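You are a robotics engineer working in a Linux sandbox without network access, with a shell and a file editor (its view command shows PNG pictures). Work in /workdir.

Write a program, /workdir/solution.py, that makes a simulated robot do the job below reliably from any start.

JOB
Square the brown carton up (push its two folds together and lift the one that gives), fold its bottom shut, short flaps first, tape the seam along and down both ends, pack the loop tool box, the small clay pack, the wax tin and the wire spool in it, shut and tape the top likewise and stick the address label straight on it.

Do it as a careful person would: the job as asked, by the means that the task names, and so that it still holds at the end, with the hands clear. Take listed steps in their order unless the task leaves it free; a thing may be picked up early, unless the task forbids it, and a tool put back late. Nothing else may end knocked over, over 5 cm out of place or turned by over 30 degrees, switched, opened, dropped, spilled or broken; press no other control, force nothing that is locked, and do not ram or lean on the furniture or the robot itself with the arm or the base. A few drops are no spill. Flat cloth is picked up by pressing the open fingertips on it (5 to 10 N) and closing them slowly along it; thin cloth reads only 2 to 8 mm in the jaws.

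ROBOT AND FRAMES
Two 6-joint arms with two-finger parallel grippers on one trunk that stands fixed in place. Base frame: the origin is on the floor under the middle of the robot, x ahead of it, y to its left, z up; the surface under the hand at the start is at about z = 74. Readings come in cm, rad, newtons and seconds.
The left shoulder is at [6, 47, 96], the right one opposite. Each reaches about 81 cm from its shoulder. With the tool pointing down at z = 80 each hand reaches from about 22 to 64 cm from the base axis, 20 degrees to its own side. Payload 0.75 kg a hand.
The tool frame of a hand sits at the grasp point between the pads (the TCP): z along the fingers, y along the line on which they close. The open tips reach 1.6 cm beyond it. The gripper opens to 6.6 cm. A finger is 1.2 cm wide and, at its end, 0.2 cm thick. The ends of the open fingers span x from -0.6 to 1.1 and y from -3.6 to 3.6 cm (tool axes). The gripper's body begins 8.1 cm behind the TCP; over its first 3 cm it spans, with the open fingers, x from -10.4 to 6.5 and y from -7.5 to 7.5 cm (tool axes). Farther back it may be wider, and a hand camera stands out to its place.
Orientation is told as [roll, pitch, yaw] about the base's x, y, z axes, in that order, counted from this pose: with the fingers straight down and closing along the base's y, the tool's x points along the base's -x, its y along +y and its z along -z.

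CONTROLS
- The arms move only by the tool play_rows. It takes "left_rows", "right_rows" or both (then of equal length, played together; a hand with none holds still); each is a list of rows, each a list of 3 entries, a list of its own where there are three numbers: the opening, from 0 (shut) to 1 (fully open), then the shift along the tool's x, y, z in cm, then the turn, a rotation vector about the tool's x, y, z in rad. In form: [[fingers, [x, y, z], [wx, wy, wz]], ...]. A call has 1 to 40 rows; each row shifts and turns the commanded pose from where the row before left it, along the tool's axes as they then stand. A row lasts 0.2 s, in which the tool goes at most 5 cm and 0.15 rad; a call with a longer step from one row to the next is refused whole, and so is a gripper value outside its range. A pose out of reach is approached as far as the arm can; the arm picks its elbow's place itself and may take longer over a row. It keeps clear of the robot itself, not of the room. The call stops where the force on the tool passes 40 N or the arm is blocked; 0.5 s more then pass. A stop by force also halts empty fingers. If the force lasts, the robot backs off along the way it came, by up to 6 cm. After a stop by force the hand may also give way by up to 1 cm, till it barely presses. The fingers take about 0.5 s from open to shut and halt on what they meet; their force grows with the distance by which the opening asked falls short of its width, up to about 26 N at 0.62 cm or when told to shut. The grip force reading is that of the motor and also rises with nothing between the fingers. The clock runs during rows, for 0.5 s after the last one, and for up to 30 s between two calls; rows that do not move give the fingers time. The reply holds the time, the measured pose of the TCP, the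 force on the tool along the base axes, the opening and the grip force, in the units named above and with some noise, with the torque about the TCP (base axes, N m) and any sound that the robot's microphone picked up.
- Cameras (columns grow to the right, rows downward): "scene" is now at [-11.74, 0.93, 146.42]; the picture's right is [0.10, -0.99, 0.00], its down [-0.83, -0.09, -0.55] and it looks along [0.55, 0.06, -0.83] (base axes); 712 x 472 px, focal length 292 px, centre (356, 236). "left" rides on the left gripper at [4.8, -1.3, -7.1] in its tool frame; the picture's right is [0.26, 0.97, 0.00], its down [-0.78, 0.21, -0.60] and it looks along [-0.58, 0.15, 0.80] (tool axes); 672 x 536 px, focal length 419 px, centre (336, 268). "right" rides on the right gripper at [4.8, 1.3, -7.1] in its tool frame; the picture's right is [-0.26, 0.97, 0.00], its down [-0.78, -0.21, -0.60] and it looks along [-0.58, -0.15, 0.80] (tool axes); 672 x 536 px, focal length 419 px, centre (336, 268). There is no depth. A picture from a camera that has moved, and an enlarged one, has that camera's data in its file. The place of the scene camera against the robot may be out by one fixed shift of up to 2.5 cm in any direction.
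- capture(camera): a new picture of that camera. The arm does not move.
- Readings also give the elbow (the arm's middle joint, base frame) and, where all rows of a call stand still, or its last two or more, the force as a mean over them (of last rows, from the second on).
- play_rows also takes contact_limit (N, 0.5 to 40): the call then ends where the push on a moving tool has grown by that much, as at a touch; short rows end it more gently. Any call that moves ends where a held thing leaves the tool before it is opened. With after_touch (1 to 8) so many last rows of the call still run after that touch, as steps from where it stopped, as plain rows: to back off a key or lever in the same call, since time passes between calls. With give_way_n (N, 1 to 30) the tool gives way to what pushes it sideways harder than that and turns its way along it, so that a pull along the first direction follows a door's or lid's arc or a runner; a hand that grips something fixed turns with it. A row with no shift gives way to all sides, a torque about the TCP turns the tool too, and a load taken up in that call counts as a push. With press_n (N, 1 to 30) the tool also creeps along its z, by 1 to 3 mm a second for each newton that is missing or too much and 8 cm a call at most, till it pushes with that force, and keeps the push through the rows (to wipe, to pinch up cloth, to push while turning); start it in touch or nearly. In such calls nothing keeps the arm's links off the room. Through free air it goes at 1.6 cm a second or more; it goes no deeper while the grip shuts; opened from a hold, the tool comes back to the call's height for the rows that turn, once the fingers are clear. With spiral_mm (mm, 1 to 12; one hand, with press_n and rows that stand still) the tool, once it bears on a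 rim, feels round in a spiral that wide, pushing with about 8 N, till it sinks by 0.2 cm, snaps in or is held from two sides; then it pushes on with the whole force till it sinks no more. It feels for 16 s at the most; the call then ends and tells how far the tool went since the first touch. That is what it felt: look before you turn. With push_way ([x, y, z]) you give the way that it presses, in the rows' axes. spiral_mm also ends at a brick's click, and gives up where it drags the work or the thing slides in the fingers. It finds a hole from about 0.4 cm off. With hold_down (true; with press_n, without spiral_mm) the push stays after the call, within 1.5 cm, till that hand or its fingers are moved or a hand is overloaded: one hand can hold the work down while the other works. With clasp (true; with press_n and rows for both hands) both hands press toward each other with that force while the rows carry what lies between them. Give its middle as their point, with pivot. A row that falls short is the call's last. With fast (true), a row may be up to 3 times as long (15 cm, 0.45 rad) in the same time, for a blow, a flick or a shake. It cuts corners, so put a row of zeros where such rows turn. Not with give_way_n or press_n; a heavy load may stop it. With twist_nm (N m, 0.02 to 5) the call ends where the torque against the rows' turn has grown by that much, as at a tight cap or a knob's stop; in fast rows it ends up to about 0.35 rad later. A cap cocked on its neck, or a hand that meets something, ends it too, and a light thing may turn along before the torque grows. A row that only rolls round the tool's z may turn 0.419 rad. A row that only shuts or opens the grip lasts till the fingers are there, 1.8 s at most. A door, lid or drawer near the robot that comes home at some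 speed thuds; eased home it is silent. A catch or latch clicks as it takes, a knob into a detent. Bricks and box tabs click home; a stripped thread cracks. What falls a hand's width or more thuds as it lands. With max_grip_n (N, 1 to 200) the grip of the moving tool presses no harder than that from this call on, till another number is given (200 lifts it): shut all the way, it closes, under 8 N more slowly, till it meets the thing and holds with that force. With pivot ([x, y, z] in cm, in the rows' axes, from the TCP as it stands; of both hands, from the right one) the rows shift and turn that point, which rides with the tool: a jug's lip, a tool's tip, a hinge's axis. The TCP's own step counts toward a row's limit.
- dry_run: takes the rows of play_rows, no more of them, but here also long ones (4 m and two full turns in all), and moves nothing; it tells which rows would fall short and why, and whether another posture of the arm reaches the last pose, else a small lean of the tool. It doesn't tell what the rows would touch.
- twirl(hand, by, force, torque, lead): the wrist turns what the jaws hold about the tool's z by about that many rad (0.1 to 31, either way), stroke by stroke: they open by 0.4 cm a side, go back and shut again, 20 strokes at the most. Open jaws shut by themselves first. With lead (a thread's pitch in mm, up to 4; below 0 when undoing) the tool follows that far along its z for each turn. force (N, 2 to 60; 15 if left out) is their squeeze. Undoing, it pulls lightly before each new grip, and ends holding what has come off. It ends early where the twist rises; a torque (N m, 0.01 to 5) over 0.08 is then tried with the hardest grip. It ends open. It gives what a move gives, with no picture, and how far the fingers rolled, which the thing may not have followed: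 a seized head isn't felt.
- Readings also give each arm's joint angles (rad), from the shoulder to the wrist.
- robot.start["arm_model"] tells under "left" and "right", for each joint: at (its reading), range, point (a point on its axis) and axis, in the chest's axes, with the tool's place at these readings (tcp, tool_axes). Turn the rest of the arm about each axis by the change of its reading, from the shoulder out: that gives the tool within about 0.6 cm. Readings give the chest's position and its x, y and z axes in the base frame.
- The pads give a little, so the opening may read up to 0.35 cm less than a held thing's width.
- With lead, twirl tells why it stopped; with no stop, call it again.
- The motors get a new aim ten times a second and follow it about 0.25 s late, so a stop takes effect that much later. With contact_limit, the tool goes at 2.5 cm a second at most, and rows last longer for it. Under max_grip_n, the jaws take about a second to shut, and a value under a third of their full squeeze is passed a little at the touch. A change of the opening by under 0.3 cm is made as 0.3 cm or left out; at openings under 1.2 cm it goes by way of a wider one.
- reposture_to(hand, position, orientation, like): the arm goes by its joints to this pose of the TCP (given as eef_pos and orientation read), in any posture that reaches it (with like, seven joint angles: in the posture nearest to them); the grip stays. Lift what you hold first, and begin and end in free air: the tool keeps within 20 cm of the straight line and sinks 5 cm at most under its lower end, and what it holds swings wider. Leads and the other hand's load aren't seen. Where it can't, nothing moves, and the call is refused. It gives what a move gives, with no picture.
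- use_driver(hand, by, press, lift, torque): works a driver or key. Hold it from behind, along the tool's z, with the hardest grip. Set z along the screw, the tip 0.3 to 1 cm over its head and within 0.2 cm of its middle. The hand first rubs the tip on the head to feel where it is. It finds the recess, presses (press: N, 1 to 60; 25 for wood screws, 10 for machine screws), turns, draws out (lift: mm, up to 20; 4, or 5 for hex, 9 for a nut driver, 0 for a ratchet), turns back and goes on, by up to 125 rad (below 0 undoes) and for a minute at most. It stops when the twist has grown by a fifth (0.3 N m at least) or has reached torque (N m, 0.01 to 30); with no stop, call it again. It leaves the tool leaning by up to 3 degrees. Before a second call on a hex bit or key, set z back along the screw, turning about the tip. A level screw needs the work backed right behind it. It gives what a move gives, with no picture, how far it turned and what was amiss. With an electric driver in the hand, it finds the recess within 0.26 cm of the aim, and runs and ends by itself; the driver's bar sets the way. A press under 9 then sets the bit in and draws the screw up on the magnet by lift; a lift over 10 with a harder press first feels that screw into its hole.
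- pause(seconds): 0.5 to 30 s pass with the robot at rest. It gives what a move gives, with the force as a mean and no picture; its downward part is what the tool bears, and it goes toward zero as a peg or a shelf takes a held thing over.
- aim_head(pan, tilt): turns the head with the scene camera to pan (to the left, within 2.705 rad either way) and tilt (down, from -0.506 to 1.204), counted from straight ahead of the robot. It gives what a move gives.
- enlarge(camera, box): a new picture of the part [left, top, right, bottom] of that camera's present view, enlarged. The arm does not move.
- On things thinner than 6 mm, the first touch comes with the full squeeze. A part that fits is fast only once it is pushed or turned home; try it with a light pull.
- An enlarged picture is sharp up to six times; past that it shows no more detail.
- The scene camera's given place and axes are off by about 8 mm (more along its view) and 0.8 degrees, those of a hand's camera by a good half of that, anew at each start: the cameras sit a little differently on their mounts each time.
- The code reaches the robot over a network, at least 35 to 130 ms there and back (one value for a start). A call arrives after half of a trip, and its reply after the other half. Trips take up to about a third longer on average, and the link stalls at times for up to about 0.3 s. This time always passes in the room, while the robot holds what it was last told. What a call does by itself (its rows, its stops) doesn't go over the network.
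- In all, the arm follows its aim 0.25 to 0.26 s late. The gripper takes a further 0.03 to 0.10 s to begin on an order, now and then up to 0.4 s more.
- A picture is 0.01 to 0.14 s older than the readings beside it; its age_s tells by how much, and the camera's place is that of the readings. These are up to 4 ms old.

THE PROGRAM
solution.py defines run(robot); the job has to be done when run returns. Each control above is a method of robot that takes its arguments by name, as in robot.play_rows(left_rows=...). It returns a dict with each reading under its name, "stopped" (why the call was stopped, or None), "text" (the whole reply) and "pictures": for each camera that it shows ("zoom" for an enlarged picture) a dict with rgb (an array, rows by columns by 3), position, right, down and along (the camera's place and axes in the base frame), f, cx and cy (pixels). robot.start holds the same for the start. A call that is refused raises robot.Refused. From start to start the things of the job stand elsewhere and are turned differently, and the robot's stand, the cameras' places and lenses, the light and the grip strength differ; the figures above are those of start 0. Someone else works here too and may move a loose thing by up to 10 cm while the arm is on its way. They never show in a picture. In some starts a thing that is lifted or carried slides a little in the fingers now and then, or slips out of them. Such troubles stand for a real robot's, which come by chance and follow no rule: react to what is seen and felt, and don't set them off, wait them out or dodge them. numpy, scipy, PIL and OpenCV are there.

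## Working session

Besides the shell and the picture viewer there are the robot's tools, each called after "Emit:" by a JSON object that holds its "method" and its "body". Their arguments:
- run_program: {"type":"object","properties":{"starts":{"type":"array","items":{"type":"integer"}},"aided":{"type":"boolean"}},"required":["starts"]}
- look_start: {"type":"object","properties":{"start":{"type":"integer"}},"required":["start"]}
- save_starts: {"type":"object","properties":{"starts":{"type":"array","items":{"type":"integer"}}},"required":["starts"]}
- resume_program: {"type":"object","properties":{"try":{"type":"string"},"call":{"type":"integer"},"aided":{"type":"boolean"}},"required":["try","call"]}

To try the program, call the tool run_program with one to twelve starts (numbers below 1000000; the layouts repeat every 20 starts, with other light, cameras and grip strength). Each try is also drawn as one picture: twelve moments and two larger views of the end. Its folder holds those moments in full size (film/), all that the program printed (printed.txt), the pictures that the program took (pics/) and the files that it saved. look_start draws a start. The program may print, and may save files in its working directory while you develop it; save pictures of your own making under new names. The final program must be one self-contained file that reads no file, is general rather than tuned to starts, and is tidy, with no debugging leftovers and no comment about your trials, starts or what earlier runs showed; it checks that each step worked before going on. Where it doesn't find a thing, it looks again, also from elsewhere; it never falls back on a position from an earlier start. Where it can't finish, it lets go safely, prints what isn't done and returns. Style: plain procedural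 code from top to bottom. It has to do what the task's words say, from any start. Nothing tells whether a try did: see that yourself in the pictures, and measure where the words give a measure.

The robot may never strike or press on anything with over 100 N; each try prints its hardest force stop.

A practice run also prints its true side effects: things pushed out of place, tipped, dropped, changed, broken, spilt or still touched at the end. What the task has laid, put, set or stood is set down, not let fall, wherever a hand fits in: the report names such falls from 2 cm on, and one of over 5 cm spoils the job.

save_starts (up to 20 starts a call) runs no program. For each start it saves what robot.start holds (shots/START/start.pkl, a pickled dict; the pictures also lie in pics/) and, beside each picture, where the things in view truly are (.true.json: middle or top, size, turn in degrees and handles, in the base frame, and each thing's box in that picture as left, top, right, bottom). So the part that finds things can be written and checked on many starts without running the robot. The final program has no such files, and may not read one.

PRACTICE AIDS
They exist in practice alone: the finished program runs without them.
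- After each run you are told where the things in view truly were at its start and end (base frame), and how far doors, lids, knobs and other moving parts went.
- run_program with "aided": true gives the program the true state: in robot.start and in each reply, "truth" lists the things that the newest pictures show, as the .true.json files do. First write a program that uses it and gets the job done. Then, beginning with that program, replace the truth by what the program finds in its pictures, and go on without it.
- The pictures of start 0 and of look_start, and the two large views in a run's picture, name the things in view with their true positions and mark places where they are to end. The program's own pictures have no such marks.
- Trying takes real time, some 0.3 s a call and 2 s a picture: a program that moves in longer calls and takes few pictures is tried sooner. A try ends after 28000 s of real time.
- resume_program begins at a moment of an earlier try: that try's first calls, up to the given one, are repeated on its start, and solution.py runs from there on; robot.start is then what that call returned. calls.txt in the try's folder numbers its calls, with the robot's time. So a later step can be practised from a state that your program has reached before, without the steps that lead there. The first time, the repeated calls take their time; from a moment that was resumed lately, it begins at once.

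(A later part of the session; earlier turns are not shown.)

```bash
cd /workdir; cat dev/vision.py
```

```text
from motion import *

LENGTH, WIDTH, WALL, SHORT_WALL, FLAP, BOARD = 22.0, 15.0, 9.6, 8.8, 7.62, 0.35
LENS = {'left': vec(4.8, -1.3, -7.1), 'right': vec(4.8, 1.3, -7.1)}
FACING = {'left': axes([-0.58, 0.15, 0.8], x=[0.26, 0.97, 0]), 'right': axes([-0.58, -0.15, 0.8], x=[-0.26, 0.97, 0])}


# ---------------------------------------------------------------- pictures

def camera_pose(camera, shot, offset=None, mount=None):
    """Where a camera truly was for a picture, given the errors of the joints and of its mount."""
    place, R = shot['position'], axes(shot['along'], x=shot['right'])
    mount = S[camera]['mount'] if mount is None else mount
    if camera == 'scene':
        return place + mount[:3], turn(mount[3:]) @ R
    offset = S[camera]['offset'] if offset is None else offset
    (p0, R0), (p1, R1) = shot['tool'], fk(camera, shot['joints'] + offset)
    return p1 + R1 @ (R0.T @ (place - p0) + mount[:3]), R1 @ turn(mount[3:]) @ R0.T @ R


def take(robot, camera, box=None):
    if camera in HANDS:
        note(robot.pause(seconds=0.5))
    if box is None:
        shot = dict(note(robot.capture(camera=camera))['pictures'][camera])
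    else:
        shot = dict(note(robot.enlarge(camera=camera, box=box))['pictures']['zoom'])
    if camera in HANDS:
        shot.update(tool=read_pose(camera), joints=read_joints(camera))
    shot['pose'] = camera_pose(camera, shot)
    return shot


def project(shot, points, at=None):
    place, R = shot['pose'] if at is None else at
    d = (np.asarray(points, float) - place) @ R
    return shot['f'] * d[..., :2] / np.maximum(d[..., 2:], 0.5) + vec(shot['cx'], shot['cy'])


def close_up(robot, centre, radius):
    """An enlarged picture of the scene camera round a point."""
    whole = S['overview']
    u, v = project(whole, centre)
    r = radius * whole['f'] / ((centre - whole['pose'][0]) @ whole['pose'][1][:, 2])
    rows, columns = whole['rgb'].shape[:2]
    box = np.clip([u - 1.5 * r, v - r, u + 1.5 * r, v + r], 0, [columns, rows, columns, rows])
    return take(robot, 'scene', [int(b) for b in box])


def plan_view(shot, image, z, centre, radius):
    """An image as if all lay at height z and was seen from above, and the place of each half centimetre in it."""
    steps = np.arange(-radius, radius, 0.5)
    grid = np.stack(np.meshgrid(centre[0] + steps, centre[1] + steps, z, indexing='ij'), -1)[:, :, 0]
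    uv = project(shot, grid).astype(np.float32) - 0.5
    return cv2.remap(image, uv[..., 0], uv[..., 1], cv2.INTER_LINEAR, borderValue=np.nan), grid


def find_edges(shot, channel, points, along, inward, reach, at=None, least=0.06):
    """Seeks the step in a channel across each point of a model's edges: image points, normals, found."""
    uv = project(shot, points, at)
    tangent = project(shot, points + 0.1 * along, at) - uv
    normal = tangent[:, ::-1] * vec(-1, 1) / np.linalg.norm(tangent, axis=1, keepdims=True)
    normal *= -np.sign(((project(shot, points + 0.1 * inward, at) - uv) * normal).sum(1, keepdims=True))
    steps = np.arange(-reach - 2, reach + 2.01, 0.25)
    probes = uv[:, None] + steps[None, :, None] * normal[:, None] - 0.5
    values = map_coordinates(channel, [probes[..., 1], probes[..., 0]], order=1, cval=np.nan)
    steps = steps[4:-4]
    fall = np.nan_to_num(values[:, :-8] - values[:, 8:]) * (1 - 0.3 * np.abs(steps) / reach)
    peak = fall.max(1, keepdims=True)
    near = np.clip(fall.argmax(1)[:, None] + np.arange(-4, 5), 0, len(steps) - 1)
    share = np.maximum(np.take_along_axis(fall, near, 1) - 0.5 * peak, 0) + 1e-9
    return uv + normal * ((steps[near] * share).sum(1) / share.sum(1))[:, None], normal, peak[:, 0] > least


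def edge_points(edges, spacing=1.2):
    """Points, directions and inward directions along edges given as (from, to, inward)."""
    rows = []
    for a, b, inward in np.array(edges, float):
        count = max(2, int(np.linalg.norm(b - a) / spacing))
        rows += [(a + (b - a) * t, unit(b - a), inward) for t in np.arange(1, count + 1) / (count + 1)]
    return np.array(rows).transpose(1, 0, 2)


def climb(score, x, steps, halvings):
    """Pattern search for the greatest score; a step of zero keeps that value fixed."""
    x, best = np.array(x, float), score(x)
    for size in 0.5 ** np.arange(halvings + 1):
        for _ in range(12):
            start = x
            for step in np.diag(steps)[np.nonzero(steps)[0]] * size:
                best, x = max([(best, x)] + [(score(y), y) for y in (x + step, x - step)], key=first)
            if x is start:
                break
            best, x = max([(best, x), (score(2 * x - start), 2 * x - start)], key=first)
    return x, best


def paint(shot, image, solids, value):
    """Fills the outlines of convex solids, each given by its corners."""
    for corners in solids:
        uv = np.clip(project(shot, corners) - 0.5, -3000, 3000)
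        cv2.fillConvexPoly(image, cv2.convexHull((16 * uv).astype(np.int32)), value, shift=4)
    return image


def covered(shot, image, solids):
    """The sum and the mean of an image over the outlines of some solids."""
    mask = paint(shot, np.zeros(image.shape, np.uint8), solids, 1)
    mean = cv2.mean(image, mask)[0]
    return mean * cv2.countNonZero(mask), mean


def balanced(shot):
    """The picture in units of the grey table's colour."""
    grid = np.stack(np.meshgrid(np.arange(30, 62), np.arange(-40, 42), TABLE), -1).reshape(-1, 3)
    rgb = cv2.GaussianBlur(shot['rgb'].astype(np.float32), (0, 0), 0.8)
    uv = project(shot, grid).astype(int)
    some = rgb[tuple(uv[((uv >= 0) & (uv < rgb.shape[1::-1])).all(1)].T[::-1])]
    grey = some[np.ptp(some, axis=1) < 0.28 * some.mean(1)]
    if len(grey) < 20:
        return rgb / 90
    level = grey.mean(1)
    return rgb / np.median(grey[np.abs(level / np.percentile(level, 72) - 1.05) < 0.2], axis=0)


def ramp(image, low, high):
    return np.clip(2 * (image - low) / (high - low) - 1, -1, 1).astype(np.float32)


def colours(shot):
    """For each colour, an image that runs from -1 where it is surely absent to 1 where it surely is."""
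    if 'colours' not in shot:
        rgb = balanced(shot)
        level = rgb.mean(2)
        r, g, b = np.moveaxis(rgb / (level[..., None] + 0.15), 2, 0)
        bright, warm = ramp(level, 1.35, 1.75), ramp(r - b, 0.12, 0.28)
        red, green = ramp(r - 1.7 * g, 0, 0.5), ramp(g - np.maximum(r, b), 0.1, 0.3)
        blue = np.minimum(ramp(b - np.maximum(r, g), 0.25, 0.6), ramp(rgb[..., 2], 0.4, 0.8))
        shot['colours'] = dict(
            red=np.maximum(red, np.minimum(bright, 0)), green=np.maximum(green, np.minimum(bright, 0)),
            blue=np.maximum(blue, np.minimum(bright, 0)), orange=ramp(r - b, 0.85, 1.2),
            cream=np.minimum(np.maximum(bright, np.minimum(warm, 0.5)), -np.maximum(green, ramp(r - 2.2 * g, 0, 0.5))),
            white=np.minimum(ramp(level, 0.4, 2), ramp(r - b, 0.6, 0.3)),
            yellow=np.minimum(ramp(g - b, 0.5, 0.8), ramp(r - g, 0.6, 0.4)),
            brown=np.maximum(ramp(r - b, 0.2, 0.5), -np.clip((level - 0.35) / 0.25, 0.1, 1)),
            shades=np.dstack([np.log(level + 0.1), 0.7 * (r - b)]))
    return shot['colours']


# ---------------------------------------------------------------- the flat carton and the calibration

def flat_model(place):
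    """The edges of the flaps that lie on top of the flat carton at (x, y, yaw) of its middle."""
    edges, half, slot = [], (LENGTH + WIDTH) / 2, 0.27
    for s in (1, -1):
        for a, b, root, za, zb in ((WIDTH - half + slot, half - slot, WALL / 2, 1.22, 1.22),
                                   (slot - half, WIDTH - half - slot, SHORT_WALL / 2, 0.71, 1.21)):
            near, far = s * root, s * (root + FLAP)
            edges += [((a, near, za), (a, far, za), (1, 0, 0)), ((b, near, zb), (b, far, zb), (-1, 0, 0)),
                      ((a, far, za), (b, far, zb), (0, -s, 0))]
    points, along, inward = edge_points(edges) @ rz(place[2]).T
    return points + vec(place[0], place[1], TABLE), along, inward


def spot_flat(shot, guess=(42, -15, -90), radius=45, turns=90):
    """The rough (x, y, yaw) of the flat carton in a picture, or None."""
    rgb = cv2.GaussianBlur(shot['rgb'].astype(np.float32), (0, 0), 1.5)
    brown, grid = plan_view(shot, np.where(rgb.sum(2) > 60, (rgb[..., 0] - rgb[..., 2]) / (rgb.sum(2) + 40), np.nan), TABLE + 1, guess, radius)
    if np.isfinite(brown).sum() < 3000:
        return None
    score = np.nan_to_num(ramp(brown - np.nanpercentile(brown, 15), 0.05, 0.11))
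    u, v = np.meshgrid(*[np.arange(-26, 26.1, 0.5)] * 2, indexing='ij')
    best = (0, None)
    for yaw in guess[2] + np.arange(-turns, turns, 2):
        c, s = cos_sin(yaw)
        out = np.maximum(np.abs(c * u + s * v) - (LENGTH + WIDTH) / 2, np.abs(c * v - s * u) - WALL / 2 - FLAP)
        shape = ((out < 0) * 1.0 - (out >= 0) * (out < 3)).astype(np.float32)
        match = cv2.filter2D(score, -1, shape, borderType=cv2.BORDER_CONSTANT)
        k = np.unravel_index(match.argmax(), match.shape)
        if match[k] > best[0]:
            best = (match[k], vec(*grid[k][:2], yaw))
    return best[1] if best[0] > 2000 else None


def redness(shot):
    return (shot['rgb'][..., 0].astype(np.float32) - shot['rgb'][..., 2]) / 300


def find_flat(robot, guess):
    for radius in (23, 34):
        shot = close_up(robot, vec(*guess[:2], TABLE), radius)
        place = spot_flat(shot, guess, radius + 17, 2 * radius)
        if place is None:
            continue
        for reach in (12, 6, 3):
            uv, normal, found = find_edges(shot, redness(shot), *flat_model(place), reach)
            place = least_squares(lambda x: ((project(shot, flat_model(x)[0]) - uv) * normal).sum(1) * found, place, loss='cauchy').x
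        if found.sum() > 50:
            return place
    raise Mishap('the flat carton was not found')


def flat_sighting(shot, rough):
    """Matches the flat carton's edges in a picture from a camera whose place is only roughly known."""
    rough = spot_flat(shot, rough, 32, 14)
    if rough is None:
        return None
    model, (place, R), x = flat_model(rough), shot['pose'], np.zeros(6)
    for reach in (16, 10, 6, 4, 3, 3):
        uv, normal, found = find_edges(shot, redness(shot), *model, reach, (place + x[:3], turn(x[3:] / 30) @ R))

        def misfit(x):
            return ((project(shot, model[0], (place + x[:3], turn(x[3:] / 30) @ R)) - uv) * normal).sum(1)
        x = least_squares(lambda x: np.r_[misfit(x)[found], x * (1 if reach > 8 else 0.1)], x, loss='cauchy', f_scale=max(0.3, reach / 8)).x
    found &= np.abs(misfit(x)) < 1
    return (uv, normal, found) if found.sum() > 60 else None


def viewpoints(hand, centre, count):
    """Reachable poses from which a hand's camera sees a point, with the wrist in many postures."""
    dice, pool = np.random.default_rng(0), []
    for _ in range(1500):
        sight = unit([dice.uniform(-0.6, 0.8), dice.uniform(-0.3, 1.2) * SIGN[hand], -1])
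        R = axes(sight, x=[0.3, 1, 0.1]) @ rz(dice.uniform(0, 360)) @ rx(-9) @ FACING[hand].T
        p = centre - sight * dice.uniform(32, 42) - R @ LENS[hand]
        q = ik(hand, p, R)
        if p[2] > TABLE + 20 and 22 < p[0] < 52 and slack(q) > 0.15 and q[4] < 1.7 and abs(q[3]) < 1.6 and abs(q[5]) < 2.5:
            pool.append((q, p, R))
    chosen = pool[:1]
    while len(chosen) < count:
        chosen.append(max(pool, key=lambda a: min(np.linalg.norm((a[0] - b[0]) * vec(2, 2, 1, 1, 2, 1)) for b in chosen)))
    return [(p, R) for _, p, R in sorted(chosen, key=lambda a: a[0][5])]


def gather_views(robot, rough):
    centre = vec(rough[0], rough[1], TABLE + 1)
    views = [('scene', close_up(robot, centre, 21))]
    for hand in HANDS:
        for p, R in viewpoints(hand, centre, 9):
            try:
                swing(robot, hand, p, R)
            except robot.Refused:
                rest(hand)
                continue
            views.append((hand, take(robot, hand)))
        park(robot, hand)
    return views


def fit_errors(views, rough):
    """The errors of the joints and cameras, and the flat carton's place, that best explain the views."""
    def unpack(y):
        errors = {'scene': dict(mount=np.r_[1.5 * y[24:27], np.radians(0.6) * y[27:30]])}
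        for hand, z in zip(HANDS, (y[:12], y[12:24])):
            errors[hand] = dict(offset=np.radians([0.7, 0.4, 0.4, 3, 3, 3]) * z[:6],
                                mount=np.r_[FACING[hand] @ (vec(0.3, 0.3, 0.8) * z[6:9]), np.radians(0.3) * z[9:]])
        return errors, rough + vec(3, 3, 5) * y[30:]

    def distances(y):
        errors, place = unpack(y)
        points = flat_model(place)[0]
        return [((project(shot, points, camera_pose(camera, shot, **errors[camera])) - seen[0]) * seen[1]).sum(1)[seen[2]]
                if seen else np.zeros(0) for (camera, shot), seen in zip(views, sightings)]

    def misfit(y, scale):
        d = np.concatenate(distances(y))
        return np.r_[y, np.sign(d) * scale * np.sqrt(np.log1p((d / scale) ** 2)) / 5]

    sightings, y = [flat_sighting(shot, rough) for _, shot in views], np.zeros(33)
    for scale in (40, 8, 3):
        y = least_squares(misfit, y, args=(scale,), ftol=1e-4).x
    for reach in (8, 4):
        errors, place = unpack(y)
        sightings = [find_edges(shot, redness(shot), *flat_model(place), reach, camera_pose(camera, shot, **errors[camera]))
                     for camera, shot in views]
        y = least_squares(misfit, y, args=(reach / 3,), ftol=1e-4).x
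    matched = [camera for (camera, _), d in zip(views, distances(y)) if (np.abs(d) < 2.5).sum() > 50]
    return (*unpack(y), 'scene' in matched and min(matched.count(hand) for hand in HANDS) >= 5)


def calibrate(robot):
    """Finds the errors of both arms and all three cameras from views of the flat carton; gives its place."""
    S['scene'] = dict(mount=np.zeros(6))
    park(robot, *HANDS)
    note(robot.aim_head(pan=-0.05 + 0.12 * S['attempt'] * (-1) ** S['attempt'], tilt=0.85))
    S['overview'] = take(robot, 'scene')
    rough = spot_flat(S['overview'])
    if rough is None:
        raise Mishap('the flat carton was not found')
    rough = find_flat(robot, rough)
    views = gather_views(robot, rough)
    if np.abs(find_flat(robot, rough) - rough).max() > 0.7:
        raise Mishap('the flat carton has been moved')
    errors, place, good = fit_errors(views, rough)
    if not good:
        raise Mishap('the views of the flat carton do not agree')
    for camera in errors:
        S[camera].update(errors[camera])
    S['overview']['pose'] = camera_pose('scene', S['overview'])
    park(robot, *HANDS)
    return place


# ---------------------------------------------------------------- the things on the table
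# A size is (length, width, rounding, height); a thing is its place (x, y, yaw) followed by its size.

ITEMS = {'loop tool box': ((13, 3.8, 0, 2.4), 'green'), 'clay pack': ((9, 4.5, 0, 3.2), 'cream'),
         'wire spool': ((4.8, 4.8, 2.4, 3.4), 'blue'), 'wax tin': ((5.1, 5.1, 2.55, 2.6), 'red')}
TUB, FEEDER, LABEL = (11.8, 11.8, 5.9, 11.1), (12, 12, 0, 7.5), (11.4, 7.6, 0, 7.5)
GUN = {'roll': ((7.9, 2.6), (10.5, 10.5, 5.25, 5.3), 0.5), 'handle': ((-4.65, -0.1), (12.5, 2, 0, 4.4), 1.4)}
CORNERS = np.array([(a, b) for a in (-1, 1) for b in (-1, 1)])


def beyond(place, ahead, aside=0):
    return vec(*place[:3]) + rz(place[2]) @ vec(ahead, aside, 0)


def beside(points, thing):
    """How far points lie outside a thing's footprint."""
    x, y, yaw, length, wide, rounding = thing[:6]
    local = np.abs((points[..., :2] - vec(x, y)) @ rz(yaw)[:2, :2]) - vec(length, wide) / 2 + rounding
    return np.linalg.norm(np.maximum(local, 0), axis=-1) + np.minimum(local.max(-1), 0) - rounding


def clearance(points, names):
    return min(np.maximum(beside(points, S['things'][name]), points[:, 2] - TABLE - S['things'][name][6]).min() for name in names)


def others(*names):
    return [name for name in S['things'] if name not in names]


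def solid(thing, foot=0):
    """The corners of a block, or of a can if it has a rounding."""
    x, y, yaw, length, wide, rounding, high = thing
    rim = np.array(cos_sin(np.arange(0, 360, 15))).T * rounding if rounding else CORNERS * vec(length, wide) / 2
    return np.vstack([np.c_[rim, np.full(len(rim), z)] for z in (foot, high)]) @ rz(yaw).T + vec(x, y, TABLE)


def spot(shot, image, size, z, centre, radius, hollow=99):
    """How well a footprint at height z fills a colour that ends round it, and the place where it does so best."""
    reach = int(np.hypot(*size[:2])) + 7
    view, grid = plan_view(shot, image, z, centre, radius + reach / 2)
    patch, found = np.stack(np.meshgrid(*[np.arange(-reach, reach + 1) / 2] * 2, indexing='ij'), -1), []
    for yaw in range(-80, 100, 180 if size[2] else 10):
        out = beside(patch, (0, 0, yaw, *size))
        inside, ring = (out < 0) & (out > -hollow), (out > 0.7) & (out < 3)
        match = cv2.filter2D(np.nan_to_num(view, nan=-0.3), -1, (inside / inside.sum() - ring / ring.sum()) / 2)
        match = match[reach:-reach, reach:-reach]
        k = np.unravel_index(match.argmax(), match.shape)
        found.append((match[k], vec(*grid[reach:, reach:][k][:2], yaw)))
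    return max(found, key=first)


def fit_solids(shot, image, solids, guess, turns=True):
    return climb(lambda x: covered(shot, image, solids(x))[0], guess, vec(1, 1, 6 * turns), 4)[0]


def item_colour(shot, name):
    """An item's colour, made neutral where taller things may hide it."""
    hidden = [solid(np.add(S['things'][other], (0, 0, 0, 1, 1, 0.5 * (other == 'tub'), 0.3)), 7 * (other == 'label'))
              for other in ('tub', 'label') if other in S['things']]
    hidden += [solid(S['things']['carton'])] if S['stance'] == 'lying' else list(carton_corners(S['carton'], S['stance']))
    return paint(shot, colours(shot)[ITEMS[name][1]].copy(), hidden, -0.1)


def find_item(shot, name, centre, radius):
    size, image = ITEMS[name][0], item_colour(shot, name)
    match, place = spot(shot, image, size, TABLE + 0.7 * size[3], centre, radius)
    if match > 0.55:
        S['things'][name] = (*fit_solids(shot, image, lambda x: [solid((*x, *size))], place, not size[2]), *size)
    DEBUG(None, 'item', name, match, shot)
    return match > 0.55


def find_label(shot, centre, radius):
    white = colours(shot)['white']
    match, place = spot(shot, white, LABEL, TABLE + LABEL[3], centre, radius)
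    if match > 0.55:
        place = fit_solids(shot, white, lambda x: [solid((*x, *LABEL), LABEL[3])], place)
        S['things'].update(label=(*place, *LABEL), feeder=(*beyond(place, 2), *FEEDER))
    DEBUG(None, 'item', 'label', match, shot)
    return match > 0.55


def find_gun(shot, centre, radius):
    """Finds the tape gun; its place is that of the grip on its handle."""
    def parts(place):
        return [solid((*beyond(place, *offset), *size), foot) for offset, size, foot in GUN.values()]

    orange = colours(shot)['orange']
    match, roll = spot(shot, orange, GUN['roll'][1], TABLE + 4, centre, radius)
    places = [beyond((*roll[:2], yaw), *np.negative(GUN['roll'][0])) for yaw in range(-90, 91, 4)]
    place = fit_solids(shot, orange, parts, max(places, key=lambda x: covered(shot, orange, parts(x))[0]))
    found = match > 0.55 and covered(shot, orange, parts(place)[1:])[1] > 0.2
    if found:
        S['gun'] = place
        S['things'].update({name: (*beyond(place, *offset), *size) for name, (offset, size, _) in GUN.items()})
    DEBUG(None, 'item', 'gun', match, shot)
    return found


def find_tub(shot, centre, radius):
    match, place = spot(shot, colours(shot)['yellow'], TUB, TABLE + TUB[3], centre, radius, hollow=1)
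    if match > 0.25:
        S['things']['tub'] = (*place, *TUB)
    return match > 0.25


def table_edge(shot):
    """The x of the table's front edge: its brown rim, or the robot's own deck where that hides it."""
    view, grid = plan_view(shot, colours(shot)['brown'], TABLE, (28, 15), 30)
    brown = np.nanpercentile(view[44:76], 35, axis=1)
    return grid[44 + brown.argmax(), 0, 0] + 1 if brown.max() > 0 else 22


# ---------------------------------------------------------------- the opened carton
# Its state is its place, its skew and the angles of the four upper flaps, counted inward from upright.

HALF_LENGTH, HALF_WIDTH = 11.15, 7.65
X, Y, YAW, SKEW, NEAR, FAR, LEFT_END, RIGHT_END = range(8)
RIM = np.array([(1, t, 1, 0) for t in np.linspace(-0.9, 0.9, 7)] + [(t, 1, 0, 1) for t in np.linspace(-0.94, 0.94, 18)])
RIM = np.vstack([RIM, -RIM])


def carton_panels(state, stance):
    """Middle and half sides of each wall and flap. The carton is 'lying', 'on flaps' or 'on bottom'."""
    c, s = cos_sin(state[SKEW])
    along, across, panels = vec(0, 1, 0), vec(c, s, 0), []
    sides = ((-HALF_WIDTH * across, along, NEAR), (HALF_WIDTH * across, -along, FAR),
             (HALF_LENGTH * along, across, LEFT_END), (-HALF_LENGTH * along, -across, RIGHT_END))
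    for middle, way, flap in sides:
        half, high = (HALF_LENGTH, WALL / 2) if flap in (NEAR, FAR) else (HALF_WIDTH, SHORT_WALL / 2)
        panels.append((middle, half * way, high * UP))
        for k, angle in ((1, state[flap]), (-1, 90 * (stance == 'on bottom'))):
            c, s = cos_sin(angle)
            reach = FLAP / 2 * (k * c * UP + s * vec(way[1], -way[0], 0))
            panels.append((middle + k * high * UP + reach, (half - 0.35) * way, reach))
    height = {'lying': HALF_WIDTH * across[0] + 0.2, 'on flaps': WALL / 2 + FLAP, 'on bottom': WALL / 2 + 0.2}[stance]
    panels = np.array(panels) @ (rz(state[YAW]) @ ry(-90 * (stance == 'lying'))).T
    panels[:, 0] += vec(state[X], state[Y], TABLE + height)
    return panels


def carton_corners(state, stance):
    panels = carton_panels(state, stance)
    return panels[:, :1] + CORNERS @ panels[:, 1:]


def carton_edges(shot, panels):
    """Image points and outward normals of the panels' outlines, where no other panel hides them."""
    eye, middle, sides = shot['pose'][0], panels[:, 0], panels[:, 1:]
    units = sides / np.linalg.norm(sides, axis=2, keepdims=True)
    normal = np.cross(units[:, 0], units[:, 1])
    points, out, along = middle[:, None] + RIM[:, :2] @ sides, RIM[:, 2:] @ units, RIM[:, :1:-1] @ units
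    sideways = np.cross(along, points - eye)
    sideways *= np.sign((sideways * out).sum(2, keepdims=True))
    points = points + BOARD / 2 * normal[:, None] * np.sign((sideways * normal[:, None]).sum(2, keepdims=True))
    rays = points.reshape(-1, 3) - eye
    t = ((middle - eye) * normal).sum(1) / (rays @ normal.T + 1e-9)
    hits = eye + t[..., None] * rays[:, None] - middle
    inside = (np.abs(np.einsum('npk,pak->npa', hits, units)) < np.linalg.norm(sides, axis=2) + 0.1).all(2)
    own = np.repeat(np.eye(len(panels), dtype=bool), len(RIM), axis=0)
    seen = ~(inside & (t < 0.997) & ~own).any(1)
    uv = project(shot, eye + rays[seen])
    tangent = project(shot, eye + rays[seen] + 0.1 * along.reshape(-1, 3)[seen]) - uv
    return uv, tangent[:, ::-1] * vec(-1, 1) / np.linalg.norm(tangent, axis=1, keepdims=True)


def fit_carton(shot, guess, stance, free):
    """The state that best fits the carton's outline and edges, the share of those edges that show, and how brown it is."""
    brown, shades = colours(shot)['brown'], colours(shot)['shades']
    near_card = cv2.dilate((brown > 0.5).astype(np.float32), np.ones((7, 7)))[..., None]
    pixel = np.linalg.norm(vec(guess[X], guess[Y], 85) - shot['pose'][0]) / shot['f']

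    def slopes(blur):
        return (np.dstack(np.gradient(cv2.GaussianBlur(shades, (0, 0), blur), axis=(1, 0))) * 2.5 * blur * near_card).astype(np.float32)

    def outline(state):
        return covered(shot, brown, carton_corners(state, stance))

    def edges(state, slope):
        uv, normal = carton_edges(shot, carton_panels(state, stance))
        g = cv2.remap(slope, (uv - 0.5).astype(np.float32)[None], None, cv2.INTER_LINEAR)[0].reshape(-1, 2, 2)
        step = np.linalg.norm((g * normal[..., None]).sum(1), axis=1)
        return step / (step + 0.15)

    def score(state, slope):
        return (edges(state, slope) - 0.25).sum() + 1.5 * pixel ** 2 * outline(state)[0]

    index, rough, fine = np.arange(8), slopes(3), slopes(1.5)
    steps = vec(1, 1, 3, 3, 8, 8, 8, 8) * np.isin(index, free)
    state = climb(lambda x: outline(x)[0], guess, 3 * steps * (index < (4 if stance == 'lying' else 3)), 2)[0]
    for _ in range(2):
        for flap in index[NEAR:][steps[NEAR:] > 0]:
            options = [np.where(index == flap, angle, state) for angle in range(-48, 103, 5)]
            state = max(options, key=lambda x: score(x, rough) - 0.1 * abs(x[flap] - guess[flap]))
        state = climb(lambda x: score(x, rough), state, steps / 2, 1)[0]
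    state = climb(lambda x: score(x, fine), state, steps / 4, 2)[0]
    return state, edges(state, fine).mean(), outline(state)[1]


def shows_tape(shot, points, across):
    """Whether the card is clearly more orange at each of some points than to both sides of it."""
    def tint(offsets):
        u, v = np.moveaxis(project(shot, points[:, None] + np.outer(offsets, across)) - 0.5, 2, 0)
        red, blue = (map_coordinates(shot['rgb'][..., k].astype(float), [v, u], order=1) for k in (0, 2))
        return np.median((red - blue) / (red + blue + 10), axis=1)

    DEBUG(None, 'note', 'tint', 10 * (tint(np.linspace(-1.2, 1.2, 9)) - tint((-6, -5, -4, 4, 5, 6))))
    return (tint(np.linspace(-1.2, 1.2, 9)) - tint((-6, -5, -4, 4, 5, 6)) > 0.12).all()


def DEBUG(robot, *a, **k): pass
```

```bash
cd /workdir; cat dev/front.py
```

```text
from job import *

BODY = (((-2.5, 2.5), (-7.5, 7.5), (-11, -7.8)), ((-10.4, -2), (-2.3, 2.3), (-13, -7.5)), ((2, 6.5), (-3, 3), (-11, -7.3)),
        ((-2.5, 2.5), (-3, 3), (-20, -11)))


def lattice(*ranges, spacing=2.5):
    return np.stack(np.meshgrid(*[np.linspace(a, b, 1 + int(np.ceil((b - a) / spacing))) for a, b in ranges]), -1).reshape(-1, 3)


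def hull(p, R, opening):
    """Points all over a hand."""
    fingers = [(0.25 + x * (0.85 + 0.05 * k), side * (3.3 * opening + y * (0.3 + 0.2 * k)), 1.56 - k)
               for k in range(0, 9, 2) for x in (-1, 1) for side in (-1, 1) for y in (0, 1)]
    return p + np.vstack([BODY_POINTS, fingers]) @ R.T


BODY_POINTS = np.vstack([lattice(*part) for part in BODY])


def placed(points, place):
    return points @ rz(place[2]).T + vec(*place[:2], TABLE)


# ---------------------------------------------------------------- looking round

def look_for(robot, name, find, places):
    """Seeks a thing round each of some places (x, y, radius), at last with the arms out of the way."""
    for parked in (False, True):
        if parked:
            park(robot, *HANDS)
        for x, y, radius in places:
            if find(close_up(robot, vec(x, y, TABLE + 2), radius + 6), (x, y), radius):
                return
    raise Failure(f'the {name} was not found')


def look_for_item(robot, name):
    last = [(*S['things'][name][:2], 13)] if name in S['things'] else []
    look_for(robot, name, lambda shot, *where: find_item(shot, name, *where), last + [(43, 21, 23), (42, 45, 22), (42, -20, 22)])


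def note_flat(place):
    S['flat'], S['things']['carton'] = place, (*place, LENGTH + WIDTH, WALL + 2 * FLAP, 0, 1.2)


def survey(robot):
    S['things'] = {}
    note_flat(calibrate(robot))
    S['overview'] = take(robot, 'scene')
    S['edge'] = table_edge(S['overview'])
    S['station'] = vec(np.clip(S['edge'] + 6.5, 33.5, 37), -10.4, 11)
    look_for(robot, 'tape gun', find_gun, [(53, -45, 13), (50, -45, 24)])
    look_for(robot, 'label', find_label, [(53, 16, 14), (48, 20, 24)])
    shot = close_up(robot, vec(45, 25, TABLE), 29)
    find_tub(shot, (46, 45), 14)
    for name in ITEMS:
        if not find_item(shot, name, (43, 21), 23):
            look_for_item(robot, name)


# ---------------------------------------------------------------- picking the items

USUAL = (16, 0, 0)


def in_hand(place, lean, tilt, slide):
    """The tool's pose on an item that lies at a place."""
    R = rz(place[2]) @ rx(tilt) @ leaning(vec(1, 0, 0), lean, vec(1, 0, 0))
    return at(placed(vec(slide - lean / 50, 0, 0.9 + abs(tilt) / 30), place), R)


def item_opening(name):
    return min(1, (ITEMS[name][0][1] + 2.2) / 6.6)


def over_item(p, R):
    """The pose from which the hand's camera sees the item that the given pose would grip."""
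    return p + 11.5 * UP + 6 * unit(R[:, 0] * vec(1, 1, 0)), R


def grasp_merit(name, place, style):
    """Above zero where the left hand can reach an item at a place and fits in there."""
    p, R = in_hand(place, *style)
    reach = ease('left', [(p, R), (p + 9 * UP, R), over_item(p, R)])
    if reach < 0:
        return reach - 5
    points = hull(p, R, item_opening(name))
    room = min(clearance(points, others(name)), points[:len(BODY_POINTS), 2].min() - TABLE)
    return min(room, 12 * reach, 1.8) + 0.1 * reach


def best_grasp(name, place, styles):
    """The merit, the place with the yaw that the hand takes, and the style of the best grasp."""
    turned = [place + vec(0, 0, angle) for angle in range(0, 360, 20 if ITEMS[name][0][2] else 180)]
    choices = [(grasp_merit(name, place, style), place, style) for place in turned for style in styles]
    return max(choices, key=lambda choice: choice[0] - np.abs(np.subtract(choice[2], USUAL)) @ vec(0.004, 0.025, 0.06))


def all_styles(name):
    spare = (ITEMS[name][0][0] - ITEMS[name][0][1]) / 2.1
    return [(lean, tilt, slide) for lean in (-25, -12, 0, 16, 30, 42, 52) for tilt in (-14, 0, 14)
            for slide in {-spare, -spare / 2, 0, spare / 2, spare}]


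def packing_merit(name, place):
    """The merit of the usual grasp when the carton stands ready to be packed."""
    present, S['things']['carton'] = S['things']['carton'], (*packing_station(), 23, 23, 0, 17.5)
    merit = best_grasp(name, place, [USUAL])[0]
    S['things']['carton'] = present
    return merit


def packing_station():
    return S['station'] + vec(0, 3, -4)


def item_place(name):
    return vec(*S['things'][name][:3])


def pick(robot, name, styles):
    """Lifts an item with the left hand, looking at it on the way; gives its place and the style, or None if no style fits."""
    size = ITEMS[name][0]
    for _ in range(6):
        merit, known, style = best_grasp(name, item_place(name), styles)
        DEBUG(robot, 'grasp', name, known, merit, style)
        if merit < 0:
            return None
        p, R = over_item(*in_hand(known, *style))
        S['left']['grip'] = item_opening(name)
        swing(robot, 'left', p + 7 * UP, R)
        move(robot, 'left', p)
        if not find_item(take(robot, 'left'), name, known, 12):
            park(robot, 'left')
            look_for_item(robot, name)
            continue
        place = item_place(name)
        if np.linalg.norm((place - known)[:2]) > 1.5:
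            continue
        place[2] = known[2] + (0 if size[2] else (place[2] - known[2] + 90) % 180 - 90)
        p, R = in_hand(place, *style)
        move(robot, 'left', p + 10 * UP, R)
        move(robot, 'left', p + 4.5 * UP)
        settle(robot, 'left')
        shot = take(robot, 'left')
        there = covered(shot, item_colour(shot, name), [solid(S['things'][name])])[1]
        DEBUG(robot, 'item', name + ' there', there, shot)
        if there > 0.05 and not move(robot, 'left', p, step=0.7):
            settle(robot, 'left', within=0.25, times=1)
            grip(robot, 'left', 0, 7, max_grip_n=12)
            S['left']['carrying'] = True
            shift(robot, 'left', 5 * UP, step=1)
            if holds_item(name):
                return place, style
            release(robot, name)
        move(robot, 'left', p + 18 * UP)
    raise Failure(f'the {name} could not be picked up')


def holds_item(name):
    DEBUG(None, 'width', 'left')
    return 2 < width('left') < ITEMS[name][0][1] + 0.7


def release(robot, name):
    S['left']['carrying'] = False
    grip(robot, 'left', min(1, (ITEMS[name][0][1] + 1.3) / 6.6), 4, max_grip_n=200)


def free_place(name, start, style):
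    """A place near by, out of the way of the work, where a held item can be set down and taken again."""
    size, choices = ITEMS[name][0], []
    footprint = solid((0, 0, 0, *size)) - TABLE * UP if size[2] else lattice(*np.outer((*size[:2], 0), (-0.5, 0.5)), spacing=1.5)
    tub = S['things'].get('tub', (46, 37))
    for place in lattice((S['edge'] + 4, 58), (12, tub[1] + 2), (0, 0), spacing=2):
        for place in place + np.outer(range(0, 180, 180 if size[2] else 20), UP):
            points = placed(footprint, place)
            room = min(clearance(points, others(name)), points[:, 0].min() - S['edge'] + 1, in_the_way((*place, *size)) + 0.8)
            if room > 1.8 and (place[0] < tub[0] or place[1] < tub[1] - 9):
                choices.append((min(room, 4) - 0.04 * np.linalg.norm((place - start)[:2]), place))
    for _, place in sorted(choices, key=first, reverse=True):
        merit, place, _ = best_grasp(name, place, [style])
        if min(merit, packing_merit(name, place)) > 0.9:
            return place
    return start


def in_the_way(thing):
    """How far a thing keeps from the room that the work on the carton needs."""
    return np.maximum(beside(S['room'], thing), S['room'][:, 2] - TABLE - thing[6]).min()


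def shift_item(robot, name):
    """Sets an item down at a free place."""
    held = pick(robot, name, all_styles(name))
    if held is None:
        raise Failure(f'the {name} lies where it cannot be gripped')
    start, style = held
    goal = free_place(name, start, style)
    DEBUG(robot, 'goal', name, goal)
    size = ITEMS[name][0]
    low = min(clearance(np.vstack([solid((*place, *size)), hull(*in_hand(place, *style), 1)]) + 5 * UP, others(name))
              for place in np.linspace(start, goal, 12)) > 0.8
    p, R = in_hand(goal, *style)
    lift = (5 if low else 13) * UP
    if not (move(robot, 'left', in_hand(start, *style)[0] + lift) or swing(robot, 'left', p + lift, R)) and holds_item(name):
        move(robot, 'left', p + 1.5 * UP)
        settle(robot, 'left')
        move(robot, 'left', p - 0.15 * UP, step=0.4)
        S['things'][name] = (*goal, *size)
    release(robot, name)
    shift(robot, 'left', 18 * UP)


def misplaced():
    return [name for name in ITEMS if name in S['things']
            and (in_the_way(S['things'][name]) < 0.5 or packing_merit(name, item_place(name)) < 0.4)]


def clear_room(robot):
    for _ in range(8):
        blocking = misplaced()
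        if not blocking:
            return
        shift_item(robot, max(blocking, key=lambda name: best_grasp(name, item_place(name), all_styles(name))[0]))
        park(robot, 'left')
        shot = close_up(robot, vec(45, 28, TABLE), 32)
        for name in ITEMS:
            if name in S['things'] and not find_item(shot, name, item_place(name), 12):
                look_for_item(robot, name)
    raise Failure('no room could be made for the carton')


# ---------------------------------------------------------------- squaring the carton

def at_left_fold(flat, gap, height, lean, push=0):
    e = rz(flat[2])[:, 0]
    return *at(placed(vec(-18.5 - gap, 0, height), flat), leaning(-e, lean, e)), 0.75, push * e


def at_right_fold(flat, angle, gap, below, push=0):
    e, (c, s) = rz(flat[2])[:, 0], cos_sin(angle)
    return *at(placed(vec(4.1 + 15 * c + gap, 0, 15 * s - below), flat), leaning(e, 4, e)), 0.75, -push * e


def squaring_room(flat):
    """Points that the carton and the hands come to as it is squared."""
    sheet = lattice((-18.7, 18.7), (-12.6, 12.6), (0, 0))
    wall = lattice((0, 10.6), (-12.6, 12.6), (0, 0)) @ [(-1, 0, 0.95), (0, 1, 0), UP] - vec(18.7, 0, 0)
    hands = [at_left_fold(flat, 1.3, 0, 20), at_left_fold(flat, 0.5, 0.2, 38), at_right_fold(flat, 0, 1.3, 0)]
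    return np.vstack([placed(np.vstack([sheet, wall]), flat)] + [hull(*pose[:3]) for pose in hands])


def plan_room(robot):
    """Chooses where the flat carton is to be squared, as far from the items as the gun and the feeder allow."""
    def merit(flat):
        room = clearance(squaring_room(flat), others('carton', *ITEMS))
        return 3 * min(room, 2) - 0.25 * abs(flat[1] + 18) - 0.4 * (flat[0] - near) - 0.1 * abs(flat[2] + 82)

    near = max(37.5, S['edge'] + 9)
    S['goal'] = max(lattice((near, near + 4), (-23, -9), (-20, -14), spacing=1) * vec(1, 1, 5), key=merit)
    sheet = lattice((-18.7, 18.7), (-12.6, 12.6), (0, 0))
    S['room'] = np.vstack([squaring_room(S['goal']), placed(lattice((-11, 11), (-14, 19), (0, 0)), S['station'])]
                          + [placed(sheet, place) for place in np.linspace(S['flat'], S['goal'], 5)[1:]])
    DEBUG(robot, 'goal', 'flat', S['flat'], S['goal'], merit(S['goal']))


def slide_flat(robot):
    """Drags the flat carton to its goal under the right hand's fingertips; it turns only while it slides."""
    def pressing(place, height, push):
        return *at(placed(vec(1, 0, height), place), rz(place[2] + 90) @ DOWN), 1, -push * UP

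    for attempt in range(6):
        note_flat(find_flat(robot, S['flat']))
        DEBUG(robot, 'goal', 'flat is', S['flat'])
        flat, goal = S['flat'], S['goal']
        if (np.abs(flat - goal) < vec(1, 1, 4) * (1 + attempt // 3)).all():
            return
        approach(robot, 'right', *pressing(flat, 3, 0)[:3], 12 * UP)
        play(robot, {'right': [pressing(flat, *key) for key in through([(3, 0), (0.9, 0), (0.9, 12)])]})
        strokes = 1 + int(abs(goal[2] - flat[2]) / 20)
        play(robot, {'right': [pressing(flat + (goal - flat) * t - vec(3, 0, 0) * np.sin(np.pi * strokes * t) ** 2, 0.9, 12)
                               for t in np.linspace(0, 1, 10 + 10 * strokes)]})
        DEBUG(robot, 'dragged', 'right')
        play(robot, {'right': [pressing(goal, *key) for key in through([(0.9, 12), (0.9, 0), (12, 0)])]})
        park(robot, 'right')
    raise Failure('the flat carton could not be brought to a free place')


def look_at_carton(robot, *free, stance=None):
    """Finds the carton near where it was, with the named flaps at any angle; gives the middle of its upper hinges, along and across."""
    state = S['carton']
    stance = S['stance'] = stance or S['stance']
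    for radius in (19, 30):
        shot = close_up(robot, vec(state[X], state[Y], TABLE + (15 if stance == 'on flaps' else 9)), radius + 2 * (stance == 'on flaps'))
        found, edges, brown = fit_carton(shot, state, stance, (X, Y, YAW, SKEW, *free))
        DEBUG(robot, 'carton', found, edges, brown, shot)
        if edges > 0.38 and brown > 0.4 and np.linalg.norm((found - state)[:2]) < radius - 13:
            S['carton'], S['things']['carton'] = found, (*found[:3], 23, 23, 0, 17.5)
            return box_at(found)
        state = found
    raise Failure('the carton is not as it should be')


def box_at(place):
    u = rz(place[YAW]) @ LEFT
    return vec(place[X], place[Y], TABLE + WALL + (FLAP if S['stance'] == 'on flaps' else 0.2)), u, np.cross(u, UP)


def flattened():
    """Where the lying carton's middle would be if it were pressed flat."""
    x, y, yaw, skew = S['carton'][:4]
    return beyond((x, y, yaw - 90), 7.5 + HALF_WIDTH * cos_sin(skew)[1])


def push_open(robot, flat, start, squeeze):
    """Pushes the folds together and lifts the right one, from an angle till the walls are past upright; tells whether it opened."""
    def both(keys, count):
        keys = through(keys, count)
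        return play(robot, {'left': [at_left_fold(flat, gap + (lean - 20) / 45, height + (lean - 20) / 70, lean, push)
                                     for _, gap, _, height, lean, push in keys],
                            'right': [at_right_fold(flat, angle, gap, below, push) for angle, gap, below, _, _, push in keys]})

    approach(robot, 'left', *at_left_fold(flat, 1.4, 1.2, 20)[:3], 13 * UP)
    approach(robot, 'right', *at_right_fold(flat, start, 1.4, -1.2)[:3], 13 * UP)
    force = squeeze if start < 10 else 5
    both([(start, 1.4, -1.2, 1.2, 20, 0), (start, 1.4, 0.2, -0.05, 20, 0), (start, 0, 0.2, -0.05, 20, 0), (start + 2, 0, 0.6, -0.05, 20, force)], 5)
    DEBUG(robot, 'squeezed', *HANDS)
    both([(start + 2, 0, 0.6, -0.05, 20, force), (start + 10, 0, 0.6, -0.05, 20, force), (max(35, start + 15), 0, 0.6, -0.05, 20, 10)], 8)
    DEBUG(robot, 'lifted', *HANDS)
    angle = max(35, start + 15)
    if np.linalg.norm(tip('right') - tip('left')) > np.linalg.norm(at_right_fold(flat, angle, 0, 0.6)[0] - at_left_fold(flat, 0, 0, 4)[0]) + 1.2:
        both([(angle, 0, 0.6, -0.05, 20, 10), (start, 0, 0.2, -0.05, 20, 8), (start, 1.5, 0, 0, 20, 0), (start, 1.5, -14, 14, 20, 0)], 6)
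        return False
    both([(angle, 0, 0.6, -0.05, 20, 10), (angle + 20, 0, 1.3, -0.05, 38, 5), (angle + 40, 0, 1.5, -0.05, 38, 3), (100, 0, 1.5, -0.05, 38, 3)], 8)
    DEBUG(robot, 'upright', *HANDS)
    return True


def overbend(robot, flat):
    """With the right fingers on the upper right fold, leans the walls far over to the left and eases them back."""
    e = rz(flat[2])[:, 0]
    R = leaning(-e, 22, e)

    def on_fold(angle, gap, below):
        c, s = cos_sin(angle)
        return placed(vec(3.5 + 15 * c + gap, 0, 15 * s + 0.6 - below), flat) - R @ vec(-0.4, 0, 0.3), R, 0.75, np.zeros(3)

    play(robot, {'right': line(S['right']['aim'], on_fold(103, 0, 1)[:2], 0.5, 0.06)})
    S['left']['push'] = np.zeros(3)
    shift(robot, 'left', 7 * UP - 5 * e)
    shift(robot, 'left', 14 * UP - 8 * e)
    play(robot, {'right': [on_fold(*key) for key in through([(103, 0, 1), (135, 0, 0.6), (130, 0.3, 0), (100, 0.3, 0), (68, 0.3, 0)], 7)]})
    DEBUG(robot, 'back', 'right')
    shift(robot, 'right', 3 * e + 12 * UP)


def work_creases(robot):
    """Presses the top wall over to the left as far as it goes, so that the carton comes to rest square."""
    flat, start = flattened(), 90 + S['carton'][SKEW]
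    e = rz(flat[2])[:, 0]

    def on_top(angle, below):
        c, s = cos_sin(angle)
        return *at(placed(vec(0.5 + 15 * c, 0, 15 * s + 0.45 - below), flat), leaning(e, 8, e)), 0.75

    approach(robot, 'right', *on_top(start, -1.2), 6 * UP)
    play(robot, {'right': [on_top(*key) for key in through([(start, -1.2), (start, 0.3), (100, 0.3), (130, 0), (144, 0)], 8)]})
    DEBUG(robot, 'pressed', 'right')
    note(robot.pause(seconds=3))
    play(robot, {'right': [on_top(*key) for key in through([(144, 0), (120, -0.1), (92, -0.1), (92, -7)], 7)]})


def square_up(robot):
    slide_flat(robot)
    start = 0
    for squeeze in (20, 24, 17, 27, 22, 24):
        flat = S['flat'] if start == 0 else flattened()
        if start > 55:
            work_creases(robot)
        elif push_open(robot, flat, start, squeeze):
            overbend(robot, flat)
        park(robot, *HANDS)
        shot = close_up(robot, vec(*flat[:2], TABLE + 6), 27)
        guesses = [(*beyond(flat, -7.5 - HALF_WIDTH * cos_sin(skew)[1]) + vec(0, 0, 90), skew, 0, 0, 0, 0) for skew in (-80, -55, -15)]
        S['carton'] = max((fit_carton(shot, vec(*guess), 'lying', range(4)) for guess in guesses), key=lambda fit: fit[1] + fit[2])[0]
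        start = 90 + S['carton'][SKEW]
        DEBUG(robot, 'carton', S['carton'], 0, 0, shot)
        if start > 83:
            return
        if start < 10:
            start = 0
            slide_flat(robot)
    raise Failure('the carton did not square up')


def pinches(hand):
    DEBUG(None, 'width', hand)
    return 0.1 < width(hand) < 0.75


def stand_up(robot):
    """Takes the lying carton by its upper near flap and stands it on its other end."""
    for _ in range(3):
        look_at_carton(robot, stance='lying')
        e, n = rz(S['carton'][YAW] - 90)[:, :2].T
        hinge = carton_panels(S['carton'], 'lying')[3, 0] - WALL / 2 * n
        lean = turn(-np.radians(15) * e)
        start, R = hinge - 5.6 * lean @ n + 1.5 * e, lean @ axes(rz(10) @ n, x=e)
        station = S['station'] + vec(3, -2.5, 4)
        goal, yaw = placed(vec(7.5, -1.5, 25), station), station[YAW] - S['carton'][YAW]
        S['right']['grip'] = 0.9
        swing(robot, 'right', start - 7 * R[:, 2] + 8 * UP, R)
        move(robot, 'right', start - 7 * R[:, 2] - 1.6 * UP)
        settle(robot, 'right')
        move(robot, 'right', start, step=1)
        settle(robot, 'right')
        grip(robot, 'right', 0, 4)
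        if pinches('right'):
            play(robot, {'right': [(start + (goal - start) * t + 9 * np.sin(np.pi * t ** 0.7) * UP, rz(yaw * t) @ turn(-np.radians(75) * t * e) @ R)
                                   for t in np.linspace(0, 1, 25)[1:]]})
            shift(robot, 'right', -2.2 * UP, step=0.5)
        stood = pinches('right')
        let_go(robot, 'right')
        park(robot, 'right')
        if stood:
            S['carton'] = vec(*station, -5, 0, 0, 0, 0)
            look_at_carton(robot, NEAR, FAR, stance='on flaps')
            return
    raise Failure('the carton could not be stood up')
```

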